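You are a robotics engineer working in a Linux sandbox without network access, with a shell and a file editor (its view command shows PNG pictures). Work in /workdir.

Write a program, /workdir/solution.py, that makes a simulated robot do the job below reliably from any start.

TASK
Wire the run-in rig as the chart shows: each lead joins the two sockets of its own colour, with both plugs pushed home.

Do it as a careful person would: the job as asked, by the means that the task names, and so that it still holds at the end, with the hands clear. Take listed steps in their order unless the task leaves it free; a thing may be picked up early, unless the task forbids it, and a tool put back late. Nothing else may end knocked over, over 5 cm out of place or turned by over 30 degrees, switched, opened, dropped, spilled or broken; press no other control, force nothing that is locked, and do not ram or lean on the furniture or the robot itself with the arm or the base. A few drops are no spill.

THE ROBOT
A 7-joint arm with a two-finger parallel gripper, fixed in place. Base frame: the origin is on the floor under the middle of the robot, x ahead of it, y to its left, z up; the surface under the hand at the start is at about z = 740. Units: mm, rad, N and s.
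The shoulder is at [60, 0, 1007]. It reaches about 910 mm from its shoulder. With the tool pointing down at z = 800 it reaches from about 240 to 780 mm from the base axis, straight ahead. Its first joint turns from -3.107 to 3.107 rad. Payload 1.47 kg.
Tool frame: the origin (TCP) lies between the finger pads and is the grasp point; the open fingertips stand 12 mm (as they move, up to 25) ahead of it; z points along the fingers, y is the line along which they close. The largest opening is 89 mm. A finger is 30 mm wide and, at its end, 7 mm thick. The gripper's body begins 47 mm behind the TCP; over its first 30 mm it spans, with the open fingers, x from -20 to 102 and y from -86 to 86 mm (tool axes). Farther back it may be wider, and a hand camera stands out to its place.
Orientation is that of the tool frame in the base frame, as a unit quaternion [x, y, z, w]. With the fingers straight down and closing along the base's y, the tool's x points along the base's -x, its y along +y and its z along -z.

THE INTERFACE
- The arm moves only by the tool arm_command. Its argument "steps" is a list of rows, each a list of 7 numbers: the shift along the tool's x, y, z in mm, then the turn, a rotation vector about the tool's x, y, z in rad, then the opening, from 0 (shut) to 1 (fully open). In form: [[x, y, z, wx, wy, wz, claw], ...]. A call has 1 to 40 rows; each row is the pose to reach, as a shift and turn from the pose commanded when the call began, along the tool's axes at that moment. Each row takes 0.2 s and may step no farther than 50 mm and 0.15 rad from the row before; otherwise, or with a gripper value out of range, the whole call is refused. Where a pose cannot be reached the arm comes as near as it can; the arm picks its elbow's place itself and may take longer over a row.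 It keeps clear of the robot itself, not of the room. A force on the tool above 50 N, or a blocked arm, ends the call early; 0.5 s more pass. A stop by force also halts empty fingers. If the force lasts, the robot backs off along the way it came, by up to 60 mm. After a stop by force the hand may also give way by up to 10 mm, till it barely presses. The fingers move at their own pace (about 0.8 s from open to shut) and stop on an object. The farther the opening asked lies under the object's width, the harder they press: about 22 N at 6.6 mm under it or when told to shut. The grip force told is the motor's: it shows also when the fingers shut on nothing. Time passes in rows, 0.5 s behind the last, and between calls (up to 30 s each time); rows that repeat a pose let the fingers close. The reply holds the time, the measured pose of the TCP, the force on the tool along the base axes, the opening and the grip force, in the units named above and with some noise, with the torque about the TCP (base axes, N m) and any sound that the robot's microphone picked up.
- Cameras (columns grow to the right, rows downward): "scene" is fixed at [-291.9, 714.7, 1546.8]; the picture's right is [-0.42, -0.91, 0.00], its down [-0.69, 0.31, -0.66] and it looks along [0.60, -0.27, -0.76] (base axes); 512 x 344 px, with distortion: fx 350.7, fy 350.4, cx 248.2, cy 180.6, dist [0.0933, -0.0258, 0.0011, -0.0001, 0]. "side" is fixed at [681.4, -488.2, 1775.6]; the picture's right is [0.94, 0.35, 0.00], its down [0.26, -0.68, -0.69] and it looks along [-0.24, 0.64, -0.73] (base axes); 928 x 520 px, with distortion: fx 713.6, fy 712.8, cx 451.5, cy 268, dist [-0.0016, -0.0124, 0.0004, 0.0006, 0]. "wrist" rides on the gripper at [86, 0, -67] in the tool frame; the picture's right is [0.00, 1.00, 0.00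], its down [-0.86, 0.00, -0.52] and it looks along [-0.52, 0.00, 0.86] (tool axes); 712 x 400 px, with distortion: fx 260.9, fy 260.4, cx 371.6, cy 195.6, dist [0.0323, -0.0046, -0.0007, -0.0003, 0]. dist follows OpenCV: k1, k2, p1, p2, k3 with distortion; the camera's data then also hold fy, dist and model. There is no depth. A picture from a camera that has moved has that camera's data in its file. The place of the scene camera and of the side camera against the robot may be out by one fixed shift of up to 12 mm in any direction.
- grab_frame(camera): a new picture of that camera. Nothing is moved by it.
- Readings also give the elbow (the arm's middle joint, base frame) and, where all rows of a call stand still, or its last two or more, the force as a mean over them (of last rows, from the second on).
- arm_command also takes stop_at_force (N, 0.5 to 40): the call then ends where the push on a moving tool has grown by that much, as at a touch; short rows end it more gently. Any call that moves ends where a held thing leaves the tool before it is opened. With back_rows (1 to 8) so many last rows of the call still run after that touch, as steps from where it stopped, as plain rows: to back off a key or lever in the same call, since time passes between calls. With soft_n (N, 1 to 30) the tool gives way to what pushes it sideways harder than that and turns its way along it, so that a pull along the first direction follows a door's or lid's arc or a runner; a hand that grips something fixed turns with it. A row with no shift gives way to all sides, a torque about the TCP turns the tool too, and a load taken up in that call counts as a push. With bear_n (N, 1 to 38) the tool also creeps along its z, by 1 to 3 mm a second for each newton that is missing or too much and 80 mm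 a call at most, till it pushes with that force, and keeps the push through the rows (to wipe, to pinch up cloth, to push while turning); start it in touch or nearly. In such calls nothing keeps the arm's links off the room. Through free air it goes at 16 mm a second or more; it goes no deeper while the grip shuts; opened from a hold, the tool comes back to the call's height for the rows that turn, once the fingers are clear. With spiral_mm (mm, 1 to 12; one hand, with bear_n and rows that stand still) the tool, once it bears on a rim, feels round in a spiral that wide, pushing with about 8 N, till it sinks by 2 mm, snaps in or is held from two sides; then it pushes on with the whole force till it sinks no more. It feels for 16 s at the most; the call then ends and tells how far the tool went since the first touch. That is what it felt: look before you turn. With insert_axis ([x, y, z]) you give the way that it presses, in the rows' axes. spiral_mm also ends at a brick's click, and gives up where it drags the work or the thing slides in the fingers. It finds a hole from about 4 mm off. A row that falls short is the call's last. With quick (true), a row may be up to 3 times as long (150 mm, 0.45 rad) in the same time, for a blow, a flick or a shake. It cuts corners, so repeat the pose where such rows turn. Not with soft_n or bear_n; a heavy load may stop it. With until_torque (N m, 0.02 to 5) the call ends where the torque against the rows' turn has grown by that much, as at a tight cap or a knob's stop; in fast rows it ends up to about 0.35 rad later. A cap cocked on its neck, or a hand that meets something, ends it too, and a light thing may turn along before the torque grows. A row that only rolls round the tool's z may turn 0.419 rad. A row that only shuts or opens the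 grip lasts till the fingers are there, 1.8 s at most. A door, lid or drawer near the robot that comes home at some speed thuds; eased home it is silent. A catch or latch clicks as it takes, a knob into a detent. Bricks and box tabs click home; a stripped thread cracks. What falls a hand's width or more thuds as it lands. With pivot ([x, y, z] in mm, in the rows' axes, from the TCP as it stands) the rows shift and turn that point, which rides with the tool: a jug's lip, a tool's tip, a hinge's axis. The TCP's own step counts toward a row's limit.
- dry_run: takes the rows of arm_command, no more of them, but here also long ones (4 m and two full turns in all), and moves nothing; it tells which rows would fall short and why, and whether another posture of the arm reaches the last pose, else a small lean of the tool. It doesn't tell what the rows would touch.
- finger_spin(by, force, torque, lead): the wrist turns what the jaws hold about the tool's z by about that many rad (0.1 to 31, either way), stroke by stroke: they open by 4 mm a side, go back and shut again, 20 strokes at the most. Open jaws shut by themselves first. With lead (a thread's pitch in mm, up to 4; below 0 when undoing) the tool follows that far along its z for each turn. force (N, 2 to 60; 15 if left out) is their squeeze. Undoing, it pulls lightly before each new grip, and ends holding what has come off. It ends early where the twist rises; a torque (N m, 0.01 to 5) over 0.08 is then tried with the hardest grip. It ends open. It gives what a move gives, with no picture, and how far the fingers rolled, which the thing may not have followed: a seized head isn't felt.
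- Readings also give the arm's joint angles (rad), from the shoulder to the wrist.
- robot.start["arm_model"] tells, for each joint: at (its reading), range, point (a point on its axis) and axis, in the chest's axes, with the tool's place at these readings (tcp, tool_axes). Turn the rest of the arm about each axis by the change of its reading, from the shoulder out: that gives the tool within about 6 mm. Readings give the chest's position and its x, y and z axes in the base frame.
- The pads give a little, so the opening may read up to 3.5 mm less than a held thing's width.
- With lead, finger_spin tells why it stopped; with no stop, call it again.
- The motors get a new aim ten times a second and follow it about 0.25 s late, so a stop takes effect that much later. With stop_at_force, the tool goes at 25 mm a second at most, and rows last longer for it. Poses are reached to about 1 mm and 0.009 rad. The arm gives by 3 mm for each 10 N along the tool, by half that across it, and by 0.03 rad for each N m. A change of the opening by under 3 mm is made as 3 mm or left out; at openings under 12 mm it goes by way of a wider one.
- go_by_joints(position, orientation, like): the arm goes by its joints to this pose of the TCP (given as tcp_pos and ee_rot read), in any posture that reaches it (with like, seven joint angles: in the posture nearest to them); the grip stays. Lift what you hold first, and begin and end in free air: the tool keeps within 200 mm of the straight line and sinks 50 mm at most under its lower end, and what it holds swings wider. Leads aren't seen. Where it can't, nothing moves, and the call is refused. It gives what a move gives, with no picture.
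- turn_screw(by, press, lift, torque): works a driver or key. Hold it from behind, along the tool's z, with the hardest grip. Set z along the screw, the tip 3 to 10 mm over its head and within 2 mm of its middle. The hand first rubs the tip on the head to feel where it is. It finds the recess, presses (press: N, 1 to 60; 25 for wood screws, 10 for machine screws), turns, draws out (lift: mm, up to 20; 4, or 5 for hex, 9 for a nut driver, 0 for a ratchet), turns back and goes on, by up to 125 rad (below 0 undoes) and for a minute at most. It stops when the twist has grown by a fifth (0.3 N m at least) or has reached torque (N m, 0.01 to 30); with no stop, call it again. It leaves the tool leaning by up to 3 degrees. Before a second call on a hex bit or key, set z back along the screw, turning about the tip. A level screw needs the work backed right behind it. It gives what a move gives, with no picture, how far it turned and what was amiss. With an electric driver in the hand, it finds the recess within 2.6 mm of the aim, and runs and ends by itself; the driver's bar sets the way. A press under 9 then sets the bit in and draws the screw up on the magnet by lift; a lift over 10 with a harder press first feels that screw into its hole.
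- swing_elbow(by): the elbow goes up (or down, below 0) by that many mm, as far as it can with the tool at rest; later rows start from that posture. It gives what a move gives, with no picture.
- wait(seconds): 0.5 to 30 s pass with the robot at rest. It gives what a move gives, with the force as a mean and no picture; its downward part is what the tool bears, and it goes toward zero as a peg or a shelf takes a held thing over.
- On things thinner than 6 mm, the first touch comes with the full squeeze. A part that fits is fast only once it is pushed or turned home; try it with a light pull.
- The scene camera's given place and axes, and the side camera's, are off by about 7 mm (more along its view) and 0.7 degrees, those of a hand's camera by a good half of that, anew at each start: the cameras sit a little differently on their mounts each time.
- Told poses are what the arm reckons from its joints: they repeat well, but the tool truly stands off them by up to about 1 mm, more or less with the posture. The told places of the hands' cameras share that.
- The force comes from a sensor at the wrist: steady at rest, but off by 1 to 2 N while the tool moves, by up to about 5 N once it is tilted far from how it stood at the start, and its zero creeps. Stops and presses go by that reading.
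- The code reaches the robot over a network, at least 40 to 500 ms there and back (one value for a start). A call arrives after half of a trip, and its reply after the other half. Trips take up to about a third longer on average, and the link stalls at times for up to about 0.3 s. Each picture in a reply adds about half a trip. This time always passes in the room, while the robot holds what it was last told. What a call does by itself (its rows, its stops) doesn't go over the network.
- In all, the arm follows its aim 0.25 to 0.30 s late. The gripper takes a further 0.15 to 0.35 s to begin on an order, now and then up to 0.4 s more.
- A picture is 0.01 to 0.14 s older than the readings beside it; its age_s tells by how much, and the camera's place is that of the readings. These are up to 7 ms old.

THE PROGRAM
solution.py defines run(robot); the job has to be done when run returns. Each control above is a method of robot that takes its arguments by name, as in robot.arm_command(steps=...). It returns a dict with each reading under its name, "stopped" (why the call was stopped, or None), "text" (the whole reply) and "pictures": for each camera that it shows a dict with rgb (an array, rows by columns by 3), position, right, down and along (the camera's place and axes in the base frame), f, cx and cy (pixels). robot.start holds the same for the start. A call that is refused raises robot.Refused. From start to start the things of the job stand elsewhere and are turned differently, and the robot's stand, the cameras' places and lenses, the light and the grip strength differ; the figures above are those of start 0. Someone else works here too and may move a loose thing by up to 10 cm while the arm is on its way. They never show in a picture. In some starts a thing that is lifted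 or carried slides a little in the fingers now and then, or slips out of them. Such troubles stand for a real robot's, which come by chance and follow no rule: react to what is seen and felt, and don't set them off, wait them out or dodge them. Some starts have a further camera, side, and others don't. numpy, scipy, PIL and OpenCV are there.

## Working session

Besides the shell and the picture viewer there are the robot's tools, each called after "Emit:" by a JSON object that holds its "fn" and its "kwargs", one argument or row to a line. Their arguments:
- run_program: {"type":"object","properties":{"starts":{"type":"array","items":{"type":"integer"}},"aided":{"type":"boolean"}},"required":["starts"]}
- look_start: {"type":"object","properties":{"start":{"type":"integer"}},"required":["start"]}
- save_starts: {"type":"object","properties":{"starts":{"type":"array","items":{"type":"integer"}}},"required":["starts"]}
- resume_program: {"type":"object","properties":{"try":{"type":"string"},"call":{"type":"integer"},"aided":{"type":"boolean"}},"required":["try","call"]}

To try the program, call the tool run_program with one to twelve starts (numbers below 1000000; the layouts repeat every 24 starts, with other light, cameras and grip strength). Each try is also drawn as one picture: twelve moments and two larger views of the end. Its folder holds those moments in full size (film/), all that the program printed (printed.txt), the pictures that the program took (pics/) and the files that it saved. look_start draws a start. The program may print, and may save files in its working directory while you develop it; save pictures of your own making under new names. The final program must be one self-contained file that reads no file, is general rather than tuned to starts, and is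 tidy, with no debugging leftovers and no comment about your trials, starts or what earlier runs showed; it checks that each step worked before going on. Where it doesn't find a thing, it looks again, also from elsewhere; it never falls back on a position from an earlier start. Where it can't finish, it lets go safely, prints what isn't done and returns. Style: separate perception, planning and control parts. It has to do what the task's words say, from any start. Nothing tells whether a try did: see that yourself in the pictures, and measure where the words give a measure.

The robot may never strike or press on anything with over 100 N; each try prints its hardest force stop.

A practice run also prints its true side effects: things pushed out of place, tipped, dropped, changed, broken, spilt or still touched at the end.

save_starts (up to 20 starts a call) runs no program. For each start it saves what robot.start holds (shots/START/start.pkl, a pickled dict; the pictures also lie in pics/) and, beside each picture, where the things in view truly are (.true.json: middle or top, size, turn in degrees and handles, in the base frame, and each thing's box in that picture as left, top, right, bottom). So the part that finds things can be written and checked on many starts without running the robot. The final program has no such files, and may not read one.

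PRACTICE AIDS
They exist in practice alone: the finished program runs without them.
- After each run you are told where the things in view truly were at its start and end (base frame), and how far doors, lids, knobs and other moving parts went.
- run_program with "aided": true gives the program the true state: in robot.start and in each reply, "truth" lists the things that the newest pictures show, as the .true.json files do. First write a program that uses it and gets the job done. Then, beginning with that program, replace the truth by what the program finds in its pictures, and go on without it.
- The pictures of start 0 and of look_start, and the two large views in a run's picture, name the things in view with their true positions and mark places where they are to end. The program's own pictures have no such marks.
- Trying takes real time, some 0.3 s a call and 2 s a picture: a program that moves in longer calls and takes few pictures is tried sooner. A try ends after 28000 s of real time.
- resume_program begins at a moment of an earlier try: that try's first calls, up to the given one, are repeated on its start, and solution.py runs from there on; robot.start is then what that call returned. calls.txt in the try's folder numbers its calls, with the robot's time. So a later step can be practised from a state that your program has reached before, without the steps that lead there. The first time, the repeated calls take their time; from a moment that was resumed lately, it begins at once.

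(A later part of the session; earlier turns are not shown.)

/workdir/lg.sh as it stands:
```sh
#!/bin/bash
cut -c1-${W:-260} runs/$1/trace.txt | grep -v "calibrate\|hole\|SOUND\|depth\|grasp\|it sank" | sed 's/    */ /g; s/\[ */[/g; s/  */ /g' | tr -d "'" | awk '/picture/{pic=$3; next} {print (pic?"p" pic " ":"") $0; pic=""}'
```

Emit:
{"fn": "run_program", "kwargs": {
  "starts": [48,49,50,51,52,53,54,55,56,57,58,59],
  "aided": true
}}

```text
start 48: the program ran to its end; ended at 545 s after 202 calls; force stops 0; side effects: none; picture: runs/012_start48/film.png
truly, at the start (base frame, mm): red lead middle [74.0, 641.0, 743.0]; red plug middle [58.0, 751.0, 746.0], turned -23.0 degrees; red plug middle [165.0, 706.0, 746.0], turned -23.0 degrees; black lead middle [121.0, 495.0, 743.0]; black plug middle [211.0, 562.0, 746.0], turned -84.0 degrees; black plug middle [223.0, 447.0, 747.0], turned -85.0 degrees; yellow lead middle [212.0, 413.0, 743.0]; yellow plug middle [262.0, 513.0, 746.0], turned -58.0 degrees; yellow plug middle [324.0, 415.0, 746.0], turned -58.0 degrees; green lead middle [324.0, 295.0, 743.0]; green plug middle [365.0, 400.0, 746.0], turned -53.0 degrees; green plug middle [435.0, 307.0, 746.0], turned -53.0 degrees; blue lead middle [553.0, 83.0, 743.0]; blue plug middle [585.0, 190.0, 746.0], turned -48.0 degrees; blue plug middle [663.0, 104.0, 746.0], turned -48.0 degrees
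truly, at the end (base frame, mm): red lead middle [269.0, 516.0, 786.0]; red plug middle [246.0, 614.0, 786.0], turned -45.0 degrees; red plug middle [327.0, 533.0, 786.0], turned 135.0 degrees; black lead middle [246.0, 480.0, 772.0]; black plug middle [272.0, 588.0, 786.0], turned -45.0 degrees; black plug middle [353.0, 506.0, 786.0], turned -45.0 degrees; yellow lead middle [414.0, 317.0, 775.0]; yellow plug middle [423.0, 437.0, 786.0], turned -45.0 degrees; yellow plug middle [534.0, 325.0, 786.0], turned -45.0 degrees; green lead middle [441.0, 292.0, 771.0]; green plug middle [449.0, 411.0, 786.0], turned -45.0 degrees; green plug middle [561.0, 299.0, 786.0], turned -45.0 degrees; blue lead middle [467.0, 265.0, 773.0]; blue plug middle [475.0, 385.0, 786.0], turned -45.0 degrees; blue plug middle [587.0, 273.0, 786.0], turned -45.0 degrees
Trying again: a blue plug is not where it was seen
Trying again: a yellow plug is not where it was seen
All ten plugs are home.

start 49: the program ran to its end; ended at 644 s after 224 calls; force stops 0; side effects: none; picture: runs/012_start49/film.png
truly, at the start (base frame, mm): red lead middle [175.0, 447.0, 744.0]; red plug middle [116.0, 553.0, 746.0], turned 1.0 degrees; red plug middle [236.0, 531.0, 746.0], turned 2.0 degrees; black lead middle [206.0, 475.0, 743.0]; black plug middle [211.0, 588.0, 746.0], turned -34.0 degrees; black plug middle [306.0, 522.0, 746.0], turned -33.0 degrees; yellow lead middle [307.0, 411.0, 743.0]; yellow plug middle [368.0, 513.0, 746.0], turned -70.0 degrees; yellow plug middle [407.0, 403.0, 746.0], turned -70.0 degrees; green lead middle [308.0, 260.0, 742.0]; green plug middle [323.0, 371.0, 747.0], turned -39.0 degrees; green plug middle [413.0, 299.0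, 746.0], turned -39.0 degrees; blue lead middle [579.0, 188.0, 743.0]; blue plug middle [658.0, 267.0, 746.0], turned -76.0 degrees; blue plug middle [686.0, 154.0, 746.0], turned -76.0 degrees
truly, at the end (base frame, mm): red lead middle [326.0, 556.0, 785.0]; red plug middle [281.0, 649.0, 786.0], turned -44.0 degrees; red plug middle [363.0, 567.0, 786.0], turned -44.0 degrees; black lead middle [279.0, 515.0, 776.0]; black plug middle [307.0, 623.0, 786.0], turned -45.0 degrees; black plug middle [387.0, 540.0, 786.0], turned -46.0 degrees; yellow lead middle [461.0, 345.0, 775.0]; yellow plug middle [458.0, 472.0, 786.0], turned -45.0 degrees; yellow plug middle [570.0, 361.0, 786.0], turned -45.0 degrees; green lead middle [476.0, 326.0, 773.0]; green plug middle [484.0, 446.0, 786.0], turned -45.0 degrees; green plug middle [596.0, 335.0, 786.0], turned -45.0 degrees; blue lead middle [503.0, 301.0, 771.0]; blue plug middle [510.0, 420.0, 786.0], turned -45.0 degrees; blue plug middle [622.0, 309.0, 786.0], turned -45.0 degrees
Trying again: a blue plug is not where it was seen
Trying again: a plug slipped out of the fingers
All ten plugs are home.

start 50: the program ran to its end; ended at 532 s after 197 calls; force stops 0; side effects: none; picture: runs/012_start50/film.png
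truly, at the start (base frame, mm): red lead middle [234.0, 335.0, 743.0]; red plug middle [268.0, 442.0, 746.0], turned -49.0 degrees; red plug middle [344.0, 354.0, 746.0], turned -49.0 degrees; black lead middle [327.0, 185.0, 744.0]; black plug middle [338.0, 296.0, 746.0], turned -34.0 degrees; black plug middle [430.0, 228.0, 746.0], turned -37.0 degrees; yellow lead middle [393.0, 180.0, 743.0]; yellow plug middle [420.0, 289.0, 746.0], turned -45.0 degrees; yellow plug middle [502.0, 207.0, 746.0], turned -45.0 degrees; green lead middle [445.0, 53.0, 743.0]; green plug middle [509.0, 144.0, 746.0], turned -67.0 degrees; green plug middle [556.0, 37.0, 746.0], turned -67.0 degrees; blue lead middle [748.0, -46.0, 743.0]; blue plug middle [758.0, 65.0, 746.0], turned -36.0 degrees; blue plug middle [852.0, -4.0, 746.0], turned -36.0 degrees
truly, at the end (base frame, mm): red lead middle [326.0, 330.0, 770.0]; red plug middle [352.0, 437.0, 786.0], turned -45.0 degrees; red plug middle [433.0, 356.0, 786.0], turned -45.0 degrees; black lead middle [351.0, 307.0, 772.0]; black plug middle [378.0, 411.0, 786.0], turned -45.0 degrees; black plug middle [460.0, 329.0, 786.0], turned -45.0 degrees; yellow lead middle [520.0, 141.0, 773.0]; yellow plug middle [529.0, 260.0, 786.0], turned -45.0 degrees; yellow plug middle [641.0, 149.0, 786.0], turned -45.0 degrees; green lead middle [548.0, 115.0, 769.0]; green plug middle [555.0, 234.0, 786.0], turned -45.0 degrees; green plug middle [667.0, 122.0, 786.0], turned -45.0 degrees; blue lead middle [574.0, 88.0, 771.0]; blue plug middle [581.0, 208.0, 786.0], turned -45.0 degrees; blue plug middle [693.0, 96.0, 786.0], turned -45.0 degrees
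Trying again: a blue plug is not where it was seen
All ten plugs are home.

start 51: the program ran to its end; ended at 532 s after 193 calls; force stops 0; side effects: none; picture: runs/012_start51/film.png
truly, at the start (base frame, mm): red lead middle [66.0, 434.0, 742.0]; red plug middle [88.0, 543.0, 746.0], turned -43.0 degrees; red plug middle [173.0, 464.0, 747.0], turned -42.0 degrees; black lead middle [160.0, 475.0, 743.0]; black plug middle [181.0, 585.0, 746.0], turned -42.0 degrees; black plug middle [267.0, 506.0, 746.0], turned -42.0 degrees; yellow lead middle [275.0, 386.0, 743.0]; yellow plug middle [319.0, 489.0, 746.0], turned -54.0 degrees; yellow plug middle [387.0, 394.0, 746.0], turned -54.0 degrees; green lead middle [351.0, 226.0, 743.0]; green plug middle [391.0, 331.0, 746.0], turned -52.0 degrees; green plug middle [463.0, 240.0, 746.0], turned -52.0 degrees; blue lead middle [447.0, 119.0, 743.0]; blue plug middle [508.0, 213.0, 746.0], turned -64.0 degrees; blue plug middle [559.0, 109.0, 746.0], turned -64.0 degrees
truly, at the end (base frame, mm): red lead middle [220.0, 507.0, 772.0]; red plug middle [246.0, 614.0, 786.0], turned -45.0 degrees; red plug middle [327.0, 533.0, 786.0], turned -45.0 degrees; black lead middle [246.0, 481.0, 770.0]; black plug middle [272.0, 588.0, 786.0], turned -45.0 degrees; black plug middle [353.0, 506.0, 786.0], turned -45.0 degrees; yellow lead middle [414.0, 317.0, 773.0]; yellow plug middle [423.0, 437.0, 786.0], turned -45.0 degrees; yellow plug middle [534.0, 325.0, 786.0], turned -45.0 degrees; green lead middle [441.0, 292.0, 771.0]; green plug middle [449.0, 411.0, 786.0], turned -45.0 degrees; green plug middle [561.0, 299.0, 786.0], turned -45.0 degrees; blue lead middle [467.0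, 264.0, 778.0]; blue plug middle [475.0, 385.0, 786.0], turned -45.0 degrees; blue plug middle [587.0, 273.0, 786.0], turned -45.0 degrees
All ten plugs are home.

start 52: the program ran to its end; ended at 583 s after 226 calls; force stops 0; side effects: none; picture: runs/012_start52/film.png
truly, at the start (base frame, mm): red lead middle [207.0, 352.0, 743.0]; red plug middle [255.0, 453.0, 746.0], turned -57.0 degrees; red plug middle [320.0, 352.0, 747.0], turned -60.0 degrees; black lead middle [349.0, 331.0, 743.0]; black plug middle [329.0, 441.0, 746.0], turned -21.0 degrees; black plug middle [437.0, 399.0, 746.0], turned -21.0 degrees; yellow lead middle [539.0, 183.0, 743.0]; yellow plug middle [548.0, 279.0, 746.0], turned -28.0 degrees; yellow plug middle [651.0, 225.0, 746.0], turned -28.0 degrees; green lead middle [541.0, 24.0, 743.0]; green plug middle [531.0, 136.0, 746.0], turned -26.0 degrees; green plug middle [635.0, 85.0, 746.0], turned -26.0 degrees; blue lead middle [743.0, 15.0, 743.0]; blue plug middle [809.0, 105.0, 746.0], turned -68.0 degrees; blue plug middle [853.0, -2.0, 746.0], turned -68.0 degrees
truly, at the end (base frame, mm): red lead middle [361.0, 365.0, 772.0]; red plug middle [387.0, 473.0, 786.0], turned -45.0 degrees; red plug middle [469.0, 391.0, 786.0], turned -45.0 degrees; black lead middle [388.0, 339.0, 769.0]; black plug middle [413.0, 446.0, 786.0], turned -45.0 degrees; black plug middle [495.0, 365.0, 786.0], turned -45.0 degrees; yellow lead middle [549.0, 190.0, 771.0]; yellow plug middle [564.0, 296.0, 786.0], turned -45.0 degrees; yellow plug middle [676.0, 184.0, 786.0], turned -45.0 degrees; green lead middle [582.0, 150.0, 772.0]; green plug middle [590.0, 270.0, 786.0], turned -45.0 degrees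; green plug middle [702.0, 158.0, 786.0], turned -45.0 degrees; blue lead middle [608.0, 124.0, 774.0]; blue plug middle [616.0, 243.0, 786.0], turned -45.0 degrees; blue plug middle [728.0, 132.0, 786.0], turned -45.0 degrees
Trying again: a black plug is not where it was seen
All ten plugs are home.

start 53: the simulator could not run this start; take another

start 54: the simulator could not run this start; take another

start 55: the program ran to its end; ended at 551 s after 195 calls; force stops 0; side effects: none; picture: runs/012_start55/film.png
truly, at the start (base frame, mm): red lead middle [192.0, 342.0, 743.0]; red plug middle [145.0, 443.0, 746.0], turned -6.0 degrees; red plug middle [260.0, 431.0, 746.0], turned -6.0 degrees; black lead middle [412.0, 192.0, 743.0]; black plug middle [371.0, 294.0, 746.0], turned -10.0 degrees; black plug middle [485.0, 280.0, 746.0], turned -12.0 degrees; yellow lead middle [439.0, 221.0, 744.0]; yellow plug middle [457.0, 332.0, 746.0], turned -40.0 degrees; yellow plug middle [545.0, 256.0, 746.0], turned -39.0 degrees; green lead middle [548.0, 102.0, 743.0]; green plug middle [577.0, 210.0, 746.0], turned -46.0 degrees; green plug middle [657.0, 126.0, 746.0], turned -46.0 degrees; blue lead middle [714.0, -29.0, 743.0]; blue plug middle [700.0, 82.0, 746.0], turned -24.0 degrees; blue plug middle [806.0, 34.0, 746.0], turned -24.0 degrees
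truly, at the end (base frame, mm): red lead middle [388.0, 406.0, 823.0]; red plug middle [387.0, 472.0, 786.0], turned -45.0 degrees; red plug middle [468.0, 391.0, 786.0], turned -45.0 degrees; black lead middle [388.0, 339.0, 770.0]; black plug middle [413.0, 446.0, 786.0], turned -45.0 degrees; black plug middle [495.0, 365.0, 786.0], turned -45.0 degrees; yellow lead middle [562.0, 172.0, 769.0]; yellow plug middle [564.0, 296.0, 786.0], turned -45.0 degrees; yellow plug middle [676.0, 184.0, 786.0], turned -45.0 degrees; green lead middle [583.0, 151.0, 769.0]; green plug middle [590.0, 270.0, 786.0], turned -45.0 degrees; green plug middle [702.0, 158.0, 786.0], turned -45.0 degrees; blue lead middle [608.0, 124.0, 773.0]; blue plug middle [617.0, 243.0, 786.0], turned -45.0 degrees; blue plug middle [728.0, 132.0, 786.0], turned -45.0 degrees
All ten plugs are home.

start 56: the simulator could not run this start; take another

start 57: the program ran to its end; ended at 549 s after 217 calls; force stops 1, the hardest at 59 N; side effects: none; picture: runs/012_start57/film.png
truly, at the start (base frame, mm): red lead middle [104.0, 576.0, 743.0]; red plug middle [65.0, 681.0, 746.0], turned -10.0 degrees; red plug middle [179.0, 660.0, 746.0], turned -10.0 degrees; black lead middle [231.0, 391.0, 743.0]; black plug middle [247.0, 502.0, 746.0], turned -40.0 degrees; black plug middle [337.0, 428.0, 746.0], turned -40.0 degrees; yellow lead middle [411.0, 266.0, 743.0]; yellow plug middle [414.0, 373.0, 746.0], turned -28.0 degrees; yellow plug middle [516.0, 318.0, 746.0], turned -28.0 degrees; green lead middle [342.0, 202.0, 743.0]; green plug middle [368.0, 311.0, 746.0], turned -45.0 degrees; green plug middle [450.0, 229.0, 746.0], turned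 -45.0 degrees; blue lead middle [622.0, 139.0, 743.0]; blue plug middle [619.0, 250.0, 746.0], turned -29.0 degrees; blue plug middle [720.0, 194.0, 746.0], turned -29.0 degrees
truly, at the end (base frame, mm): red lead middle [219.0, 507.0, 772.0]; red plug middle [246.0, 614.0, 786.0], turned -45.0 degrees; red plug middle [327.0, 533.0, 786.0], turned -45.0 degrees; black lead middle [246.0, 481.0, 770.0]; black plug middle [272.0, 588.0, 786.0], turned -45.0 degrees; black plug middle [353.0, 506.0, 786.0], turned -45.0 degrees; yellow lead middle [410.0, 322.0, 772.0]; yellow plug middle [423.0, 437.0, 786.0], turned -45.0 degrees; yellow plug middle [534.0, 325.0, 786.0], turned -45.0 degrees; green lead middle [432.0, 307.0, 784.0]; green plug middle [449.0, 411.0, 786.0], turned -45.0 degrees; green plug middle [560.0, 299.0, 786.0], turned -45.0 degrees; blue lead middle [466.0, 265.0, 777.0]; blue plug middle [475.0, 385.0, 786.0], turned -45.0 degrees; blue plug middle [587.0, 273.0, 786.0], turned -45.0 degrees
All ten plugs are home.

start 58: the simulator could not run this start; take another

start 59: the program ran to its end; ended at 522 s after 205 calls; force stops 0; side effects: none; picture: runs/012_start59/film.png
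truly, at the start (base frame, mm): red lead middle [230.0, 392.0, 743.0]; red plug middle [260.0, 500.0, 746.0], turned -47.0 degrees; red plug middle [339.0, 415.0, 746.0], turned -47.0 degrees; black lead middle [262.0, 223.0, 743.0]; black plug middle [293.0, 331.0, 746.0], turned -47.0 degrees; black plug middle [372.0, 246.0, 746.0], turned -47.0 degrees; yellow lead middle [478.0, 110.0, 744.0]; yellow plug middle [444.0, 209.0, 746.0], turned -17.0 degrees; yellow plug middle [563.0, 195.0, 746.0], turned -18.0 degrees; green lead middle [483.0, 121.0, 743.0]; green plug middle [528.0, 232.0, 746.0], turned -47.0 degrees; green plug middle [586.0, 130.0, 746.0], turned -50.0 degrees; blue lead middle [568.0, -50.0, 743.0]; blue plug middle [588.0, 60.0, 746.0], turned -41.0 degrees; blue plug middle [675.0, -16.0, 746.0], turned -41.0 degrees
truly, at the end (base frame, mm): red lead middle [291.0, 365.0, 770.0]; red plug middle [317.0, 472.0, 786.0], turned -45.0 degrees; red plug middle [398.0, 391.0, 786.0], turned -45.0 degrees; black lead middle [316.0, 341.0, 773.0]; black plug middle [343.0, 446.0, 786.0], turned -45.0 degrees; black plug middle [424.0, 365.0, 786.0], turned -45.0 degrees; yellow lead middle [488.0, 177.0, 768.0]; yellow plug middle [493.0, 296.0, 786.0], turned -45.0 degrees; yellow plug middle [605.0, 184.0, 786.0], turned -45.0 degrees; green lead middle [512.0, 151.0, 769.0]; green plug middle [520.0, 270.0, 786.0], turned -45.0 degrees; green plug middle [631.0, 158.0, 786.0], turned -45.0 degrees; blue lead middle [538.0, 122.0, 780.0]; blue plug middle [546.0, 243.0, 786.0], turned -45.0 degrees; blue plug middle [658.0, 132.0, 786.0], turned -45.0 degrees
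Trying again: missed a blue plug
Trying again: a black plug is not where it was seen
All ten plugs are home.
```

```bash
cd /workdir; ls runs | grep 012; ls runs/012_start53 2>/dev/null; grep -n " gap 3" runs/012_start49/trace.txt; grep -B14 -A3 -m1 " gap 3" runs/012_start49/trace.txt | cut -c1-170; grep -B12 -A16 "STOP.*50 N\|STOP.*above\|STOP.*rose" runs/012_start57/trace.txt | cut -c1-260; grep STOP runs/012_start57/trace.txt | cut -c1-260
```

```text
012_start48
012_start49
012_start50
012_start51
012_start52
012_start53
012_start54
012_start55
012_start56
012_start57
012_start58
012_start59
pics
printed.txt
solution.py
trace.txt
224: 609.7    gap 3 5.5
228: 628.9    gap 3 1.7
241: 638.5    gap 3 1.8
 570.3    loose *bla [-83.7 132.    7. ] h5 0.91 ; kept 0
 570.3    pick ('body', 'set 15', 26.0, 5.3, 'lean 0', 'direct', '', '8.8 9.7 9.7', '[-0.  -2.9]')
 578.4    shut 12.8
 578.4    grasp [-15.1  -0.   24.3]
 586.9    picture 43 call 193
 586.9    pin [0.4 0.  1. ] pitch 1.0
 586.9    hole [-0.   0.4 -0.1]
 592.2    depth [ 0.7  1.  -0.4] F [-13.   -0.1   5. ]
 598.3    STOP call 198 stopped in row 6: it sank and bears again, or is held from two sides; the commanded pose is now the measured one [-1.1, 0.9, 0.4] 12.8
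 598.3    SPIRAL
 598.3    depth [7.3 1.  0.1] F [-0.1  1.4  0.4]
 604.4    STOP call 201 force [-2.6, -4.3, 1.5] 13.2
 605.8    depth [14.5  1.2 -1.9] F [-5.  -0.8  1.7]
 609.7    picture 44 call 205
 609.7    gap 3 5.5
 617.5    shut 13.2
 623.4    SOUND snap
 628.9    picture 45 call 215
  68.8    STOP call 23 stopped in row 6: it sank and bears again, or is held from two sides; the commanded pose is now the measured one [-1.5, -0.9, -1.0] 12.9
 146.9    STOP call 56 stopped in row 6: it sank and bears again, or is held from two sides; the commanded pose is now the measured one [-1.3, -0.7, -0.2] 12.9
 189.7    STOP call 76 stopped in row 6: it sank and bears again, or is held from two sides; the commanded pose is now the measured one [-0.6, -0.8, 0.3] 13.1
 388.1    STOP call 141 force [4.9, -0.6, -2.2] 12.9
 392.4    STOP call 142 force [5.3, 0.3, -3.7] 12.9
 396.2    STOP call 143 force [1.1, 0.1, 1.0] 12.9
 403.4    STOP call 147 stopped in row 3: the force on the tool passed its limit at 59 N (the readings are from after the stop); the commanded pose is now the measured one [11.7, 7.3, -18.6] 24.4
 506.4    STOP call 191 stopped in row 6: it sank and bears again, or is held from two sides; the commanded pose is now the measured one [0.0, -0.5, 0.2] 12.9
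```

```bash
cd /workdir; for s in 53 54 56 58; do echo == $s; tail -n 3 runs/012_start$s/trace.txt | cut -c1-200; cat runs/012_start$s/printed.txt | tail -3; done; free -g; ./lg.sh 012_start57 | awk '{t=($1 ~ /^p/)?$2:$1} t>350 && t<470' | cut -c1-220; echo; ./lg.sh 012_start49 | awk '{t=($1 ~ /^p/)?$2:$1} t>440' | cut -c1-200
```

```text
== 53
 256.5    picture 23 call 102
 256.5    loose *yel [-105.4   -4.3    7. ] h37 0.98 ; kept 4
 256.5    pick ('body', 'set 8', 26.0, 1.5, 'lean 0', 'direct', '', '0.0 0.0 0.0', '[-0.   2.4]')
== 54
 255.1    loose *yel [-82.8 -21.7   7.2] h-12 0.97 ; kept 4
 255.1 MOVE ('blue', '[ -60.1 -424.     6.9] h-2', '0.74', 9) ['gre>yel']
 255.1    pick ('body', 'set 8', 26.0, 1.5, 'lean 6', 'direct', '', '0.0 0.0 0.5', '[0.  2.4]')
Trying again: a red plug is not where it was seen
== 56
 312.2    picture 25 call 113
 312.2    loose *red [-132.3  267.3    6.8] h40 0.99 ; kept 4
 312.2    pick ('body', 'set 8', 26.0, 1.5, 'lean 0', 'direct', '', '0.0 0.0 0.2', '[ 0.6 -3. ]')
Trying again: a red plug is not where it was seen
== 58
 275.9    loose *bla [-67.2 242.    6.8] h-23 0.95 | *yel [-34.3  70.    6.9] h-5 0.99 ; kept 3
 275.9 MOVE ('yellow', '[-43.4 -45.3   6.6] h-4', '0.98', 7) []
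 275.9    pick ('body', 'set 8', 26.0, 5.3, 'lean 0', 'direct', '', '2.5 2.5 3.0', '[-0.1  3. ]')
Trying again: a red plug is not where it was seen
               total        used        free      shared  buff/cache   available
Mem:               3           0           3           0           0           3
Swap:              0           0           0
p27  353.6 pin [0.1 -0. -0.4] pitch -0.6
p28  364.9 gap 8 -0.1
 364.9 loose *yel [-64.2 -49.6 7.3] h10 0.98 | *blu [25.3 -391. 6.8] h16 0.98 | *blu [-6.6 -279.5 6.9] h17 0.85 ; kept 0
 364.9 MOVE (yellow, [-64.2 -49.6 7.3] h10, 0.98, 4) []
 364.9 pick (body, set 8, 26.0, 5.3, lean 0, direct, , 2.6 2.6 2.8, [0.6 -3. ])
p29  369.9 loose *yel [-64. -48.5 6.7] h11 0.75 ; kept 2
 369.9 pick (body, set 8, 26.0, 5.3, lean 0, direct, , 8.5 8.5 8.7, [0.6 -3. ])
 377.0 shut 12.9
p30  385.2 NO BODY
 385.2 pin None None
 388.1 STOP call 141 force [4.9, -0.6, -2.2] 12.9
 388.1 set down [-100. -0. 6.5] h0
 392.4 STOP call 142 force [5.3, 0.3, -3.7] 12.9
 396.2 STOP call 143 force [1.1, 0.1, 1.0] 12.9
p31  399.4 loose *yel [-84.3 -10.7 6.7] h30 0.99 ; kept 2
 399.4 MOVE (blue, [-6.6 -279.5 6.9] h17, 0.85, 6) []
 399.4 pick (body, set 8, 26.0, 5.3, lean 6, direct, , 2.5 3.0 3.5, [0.1 2.4])
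 403.4 STOP call 147 stopped in row 3: the force on the tool passed its limit at 59 N (the readings are from after the stop); the commanded pose is now the measured one [11.7, 7.3, -18.6] 24.4
 409.9 by joints [0.6, 0.18, -0.286, 1.932, 0.147, 0.967, 2.311]
p32  411.4 loose *blu [-6.6 -279.5 6.9] h16 0.99 | *blu [24.5 -390.8 6.9] h17 0.99 ; kept 1
 411.4 pick (body, set 8, 26.0, 5.3, lean 6, direct, , 2.5 3.0 3.0, [0.1 2.4])
 418.7 shut 12.9
p33  435.0 pin [0.1 0. 0.5] pitch 0.6
p34  445.9 gap 6 -0.4
 445.9 loose *yel [-84.2 -11.2 7.3] h30 0.98 | *blu [-53.7 -298.5 6.4] h-44 0.97 ; kept 0
 445.9 MOVE (blue, [-53.7 -298.5 6.4] h-44, 0.97, 9) []
 445.9 pick (body, set 8, 26.0, 5.3, lean 0, direct, , 2.5 2.5 2.9, [-0.9 3. ])
p35  449.6 loose *blu [-53.5 -298.4 6.8] h-45 0.99 ; kept 1
 449.6 pick (body, set 15, 26.0, 1.5, lean 0, direct, , 0.0 0.9 1.3, [-0.9 3. ])
 456.6 shut 13.1
p36  465.6 pin [0.5 -0. 0.9] pitch 0.9

 440.7 SHORT call 137
p31  440.7 loose *red [-187. 213. 6.6] h52 0.99 | *bla [-105. 247.3 6.6] h9 0.91 ; kept 1
 440.7 MOVE (red, [-187. 213. 6.6] h52, 0.99, 0) [red>bla]
 440.7 pick (body, set 15, 21.0, 1.5, lean 0, direct, , 0.0 1.3 2.2, [0.9 -3. ])
 446.2 SHORT call 139
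 454.1 by joints [0.108, 0.578, 1.443, 1.923, -0.621, 1.211, -3.068]
p32  455.9 loose *red [-187. 214.5 6.8] h52 0.99 ; kept 2
 455.9 pick (body, set 8, 26.0, 5.3, lean 0, direct, , 2.5 2.5 2.9, [0.9 -3. ])
 464.3 shut 13.2
p33  476.1 pin [0.1 0. -0.2] pitch -0.3
 484.1 STOP call 151 force [-2.1, -1.7, -0.1] 13.2
p34  493.5 gap 0 -0.5
 493.5 loose *bla [-84.6 134.4 8. ] h11 0.92 ; kept 1
 493.5 MOVE (black, [-105. 247.3 6.6] h9, 0.91, 1) []
 493.5 pick (body, set 8, 26.0, 1.5, lean 0, direct, , 1.5 1.5 1.5, [-0. -2.8])
p35  497.4 loose *bla [-105.3 247.5 6.9] h9 0.94 | *bla [-86.5 134.5 7.5] h11 0.87 ; kept 0
 497.4 pick (body, set 8, 26.0, 5.3, lean 0, direct, , 4.0 4.0 4.0, [-0. -2.8])
 511.7 shut 14.0
 516.0 STOP call 163 force [2.1, 2.8, -2.7] 2.8
p36  519.5 loose *bla [-109.3 256.8 6.6] h14 0.99 | *bla [-86.4 134.4 7.3] h11 0.90 ; kept 0
 519.5 SETBACK a plug slipped out of the fingers
 519.5 MOVE (black, [-109.3 256.8 6.6] h14, 0.99, 1) []
 519.5 pick (body, set 8, 26.0, 5.3, lean 0, direct, , 4.0 4.0 4.0, [-0. -2.8])
p37  524.0 loose *bla [-109.4 257. 6.8] h14 0.99 | *bla [-87.1 135. 7.8] h11 0.88 ; kept 0
 524.0 pick (body, set 8, 26.0, 5.3, lean 0, direct, , 4.0 4.0 4.0, [-0. -2.8])
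 533.7 shut 12.8
p38  543.0 pin [0.2 0. 0.5] pitch 0.6
p39  556.0 gap 1 -0.3
 556.0 loose *bla [-83. 132.2 6.9] h4 0.95 ; kept 0
 556.0 MOVE (black, [-83. 132.2 6.9] h4, 0.95, 3) []
 556.0 pick (body, set 15, 26.0, 5.3, lean 0, direct, , 2.9 3.8 3.8, [-0. -2.9])
p40  559.3 loose *bla [-83.5 132.4 6.9] h5 0.95 ; kept 0
 559.3 pick (cord, set 117, 26.0, 0.8, lean 0, STAGE, , 0.0 7.6 8.1, [-0. -1.4])
p41  563.9 loose *bla [-84.6 132.9 6.7] h6 0.98 ; kept 0
 563.9 pick (body, set 15, 26.0, 5.3, lean 0, direct, , 3.0 3.9 5.9, [-0. -2.9])
p42  570.3 loose *bla [-83.7 132. 7. ] h5 0.91 ; kept 0
 570.3 pick (body, set 15, 26.0, 5.3, lean 0, direct, , 8.8 9.7 9.7, [-0. -2.9])
 578.4 shut 12.8
p43  586.9 pin [0.4 0. 1. ] pitch 1.0
 598.3 SPIRAL
 604.4 STOP call 201 force [-2.6, -4.3, 1.5] 13.2
p44  609.7 gap 3 5.5
 617.5 shut 13.2
p45  628.9 gap 3 1.7
 628.9 loose ; kept 0
 628.9 MOVE None []
p46  632.5 gap 8 -0.2
 632.5 gap 9 -0.3
 632.5 gap 7 0.7
p47  635.5 gap 4 -0.3
 635.5 gap 5 -0.4
 635.5 gap 6 -0.4
p48  638.5 gap 2 0.0
 638.5 gap 3 1.8
p49  641.3 gap 0 0.1
 641.3 gap 1 -0.4
```

```bash
cd /workdir && ls && ls runs && wc -l parts/* && cat lg.sh && cat build.sh
```

```text
__pycache__
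an.py
base.py
build.sh
lg.sh
mkresume.py
montage.py
parts
pics
rp.py
runs
shots
solution.py
start0
t_body.py
t_carve.py
t_g.py
t_hand.py
t_lay.py
t_pin.py
t_plan.py
t_s.py
t_see.py
t_see2.py
t_sock.py
t_states.py
t_tug.py
tmp
002_start0
003_start0
004_start0
004_start4
004_start7
005_start0
006_start0
007_start0
008_start1
008_start4
009_start2
009_start28
009_start3
009_start5
009_start6
009_start7
010_start7
011_start10
011_start11
011_start24
011_start25
011_start26
011_start31
011_start8
011_start9
012_start48
012_start49
012_start50
012_start51
012_start52
012_start53
012_start54
012_start55
012_start56
012_start57
012_start58
012_start59
  148 parts/p0_head.py
  666 parts/p1_see.py
  354 parts/p2_plan.py
  430 parts/p3_do.py
   76 parts/p9_dev.py
 1674 total
#!/bin/bash
cut -c1-${W:-260} runs/$1/trace.txt | grep -v "calibrate\|hole\|SOUND\|depth\|grasp\|it sank" | sed 's/    */ /g; s/\[ */[/g; s/  */ /g' | tr -d "'" | awk '/picture/{pic=$3; next} {print (pic?"p" pic " ":"") $0; pic=""}'
#!/bin/sh
cd /workdir
if [ "$1" = dev ]; then cat parts/p0_head.py parts/p1_see.py parts/p2_plan.py parts/p3_do.py parts/p9_dev.py > solution.py
else cat parts/p0_head.py parts/p1_see.py parts/p2_plan.py parts/p3_do.py > solution.py; fi
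python3 -m py_compile solution.py && wc -l solution.py
```

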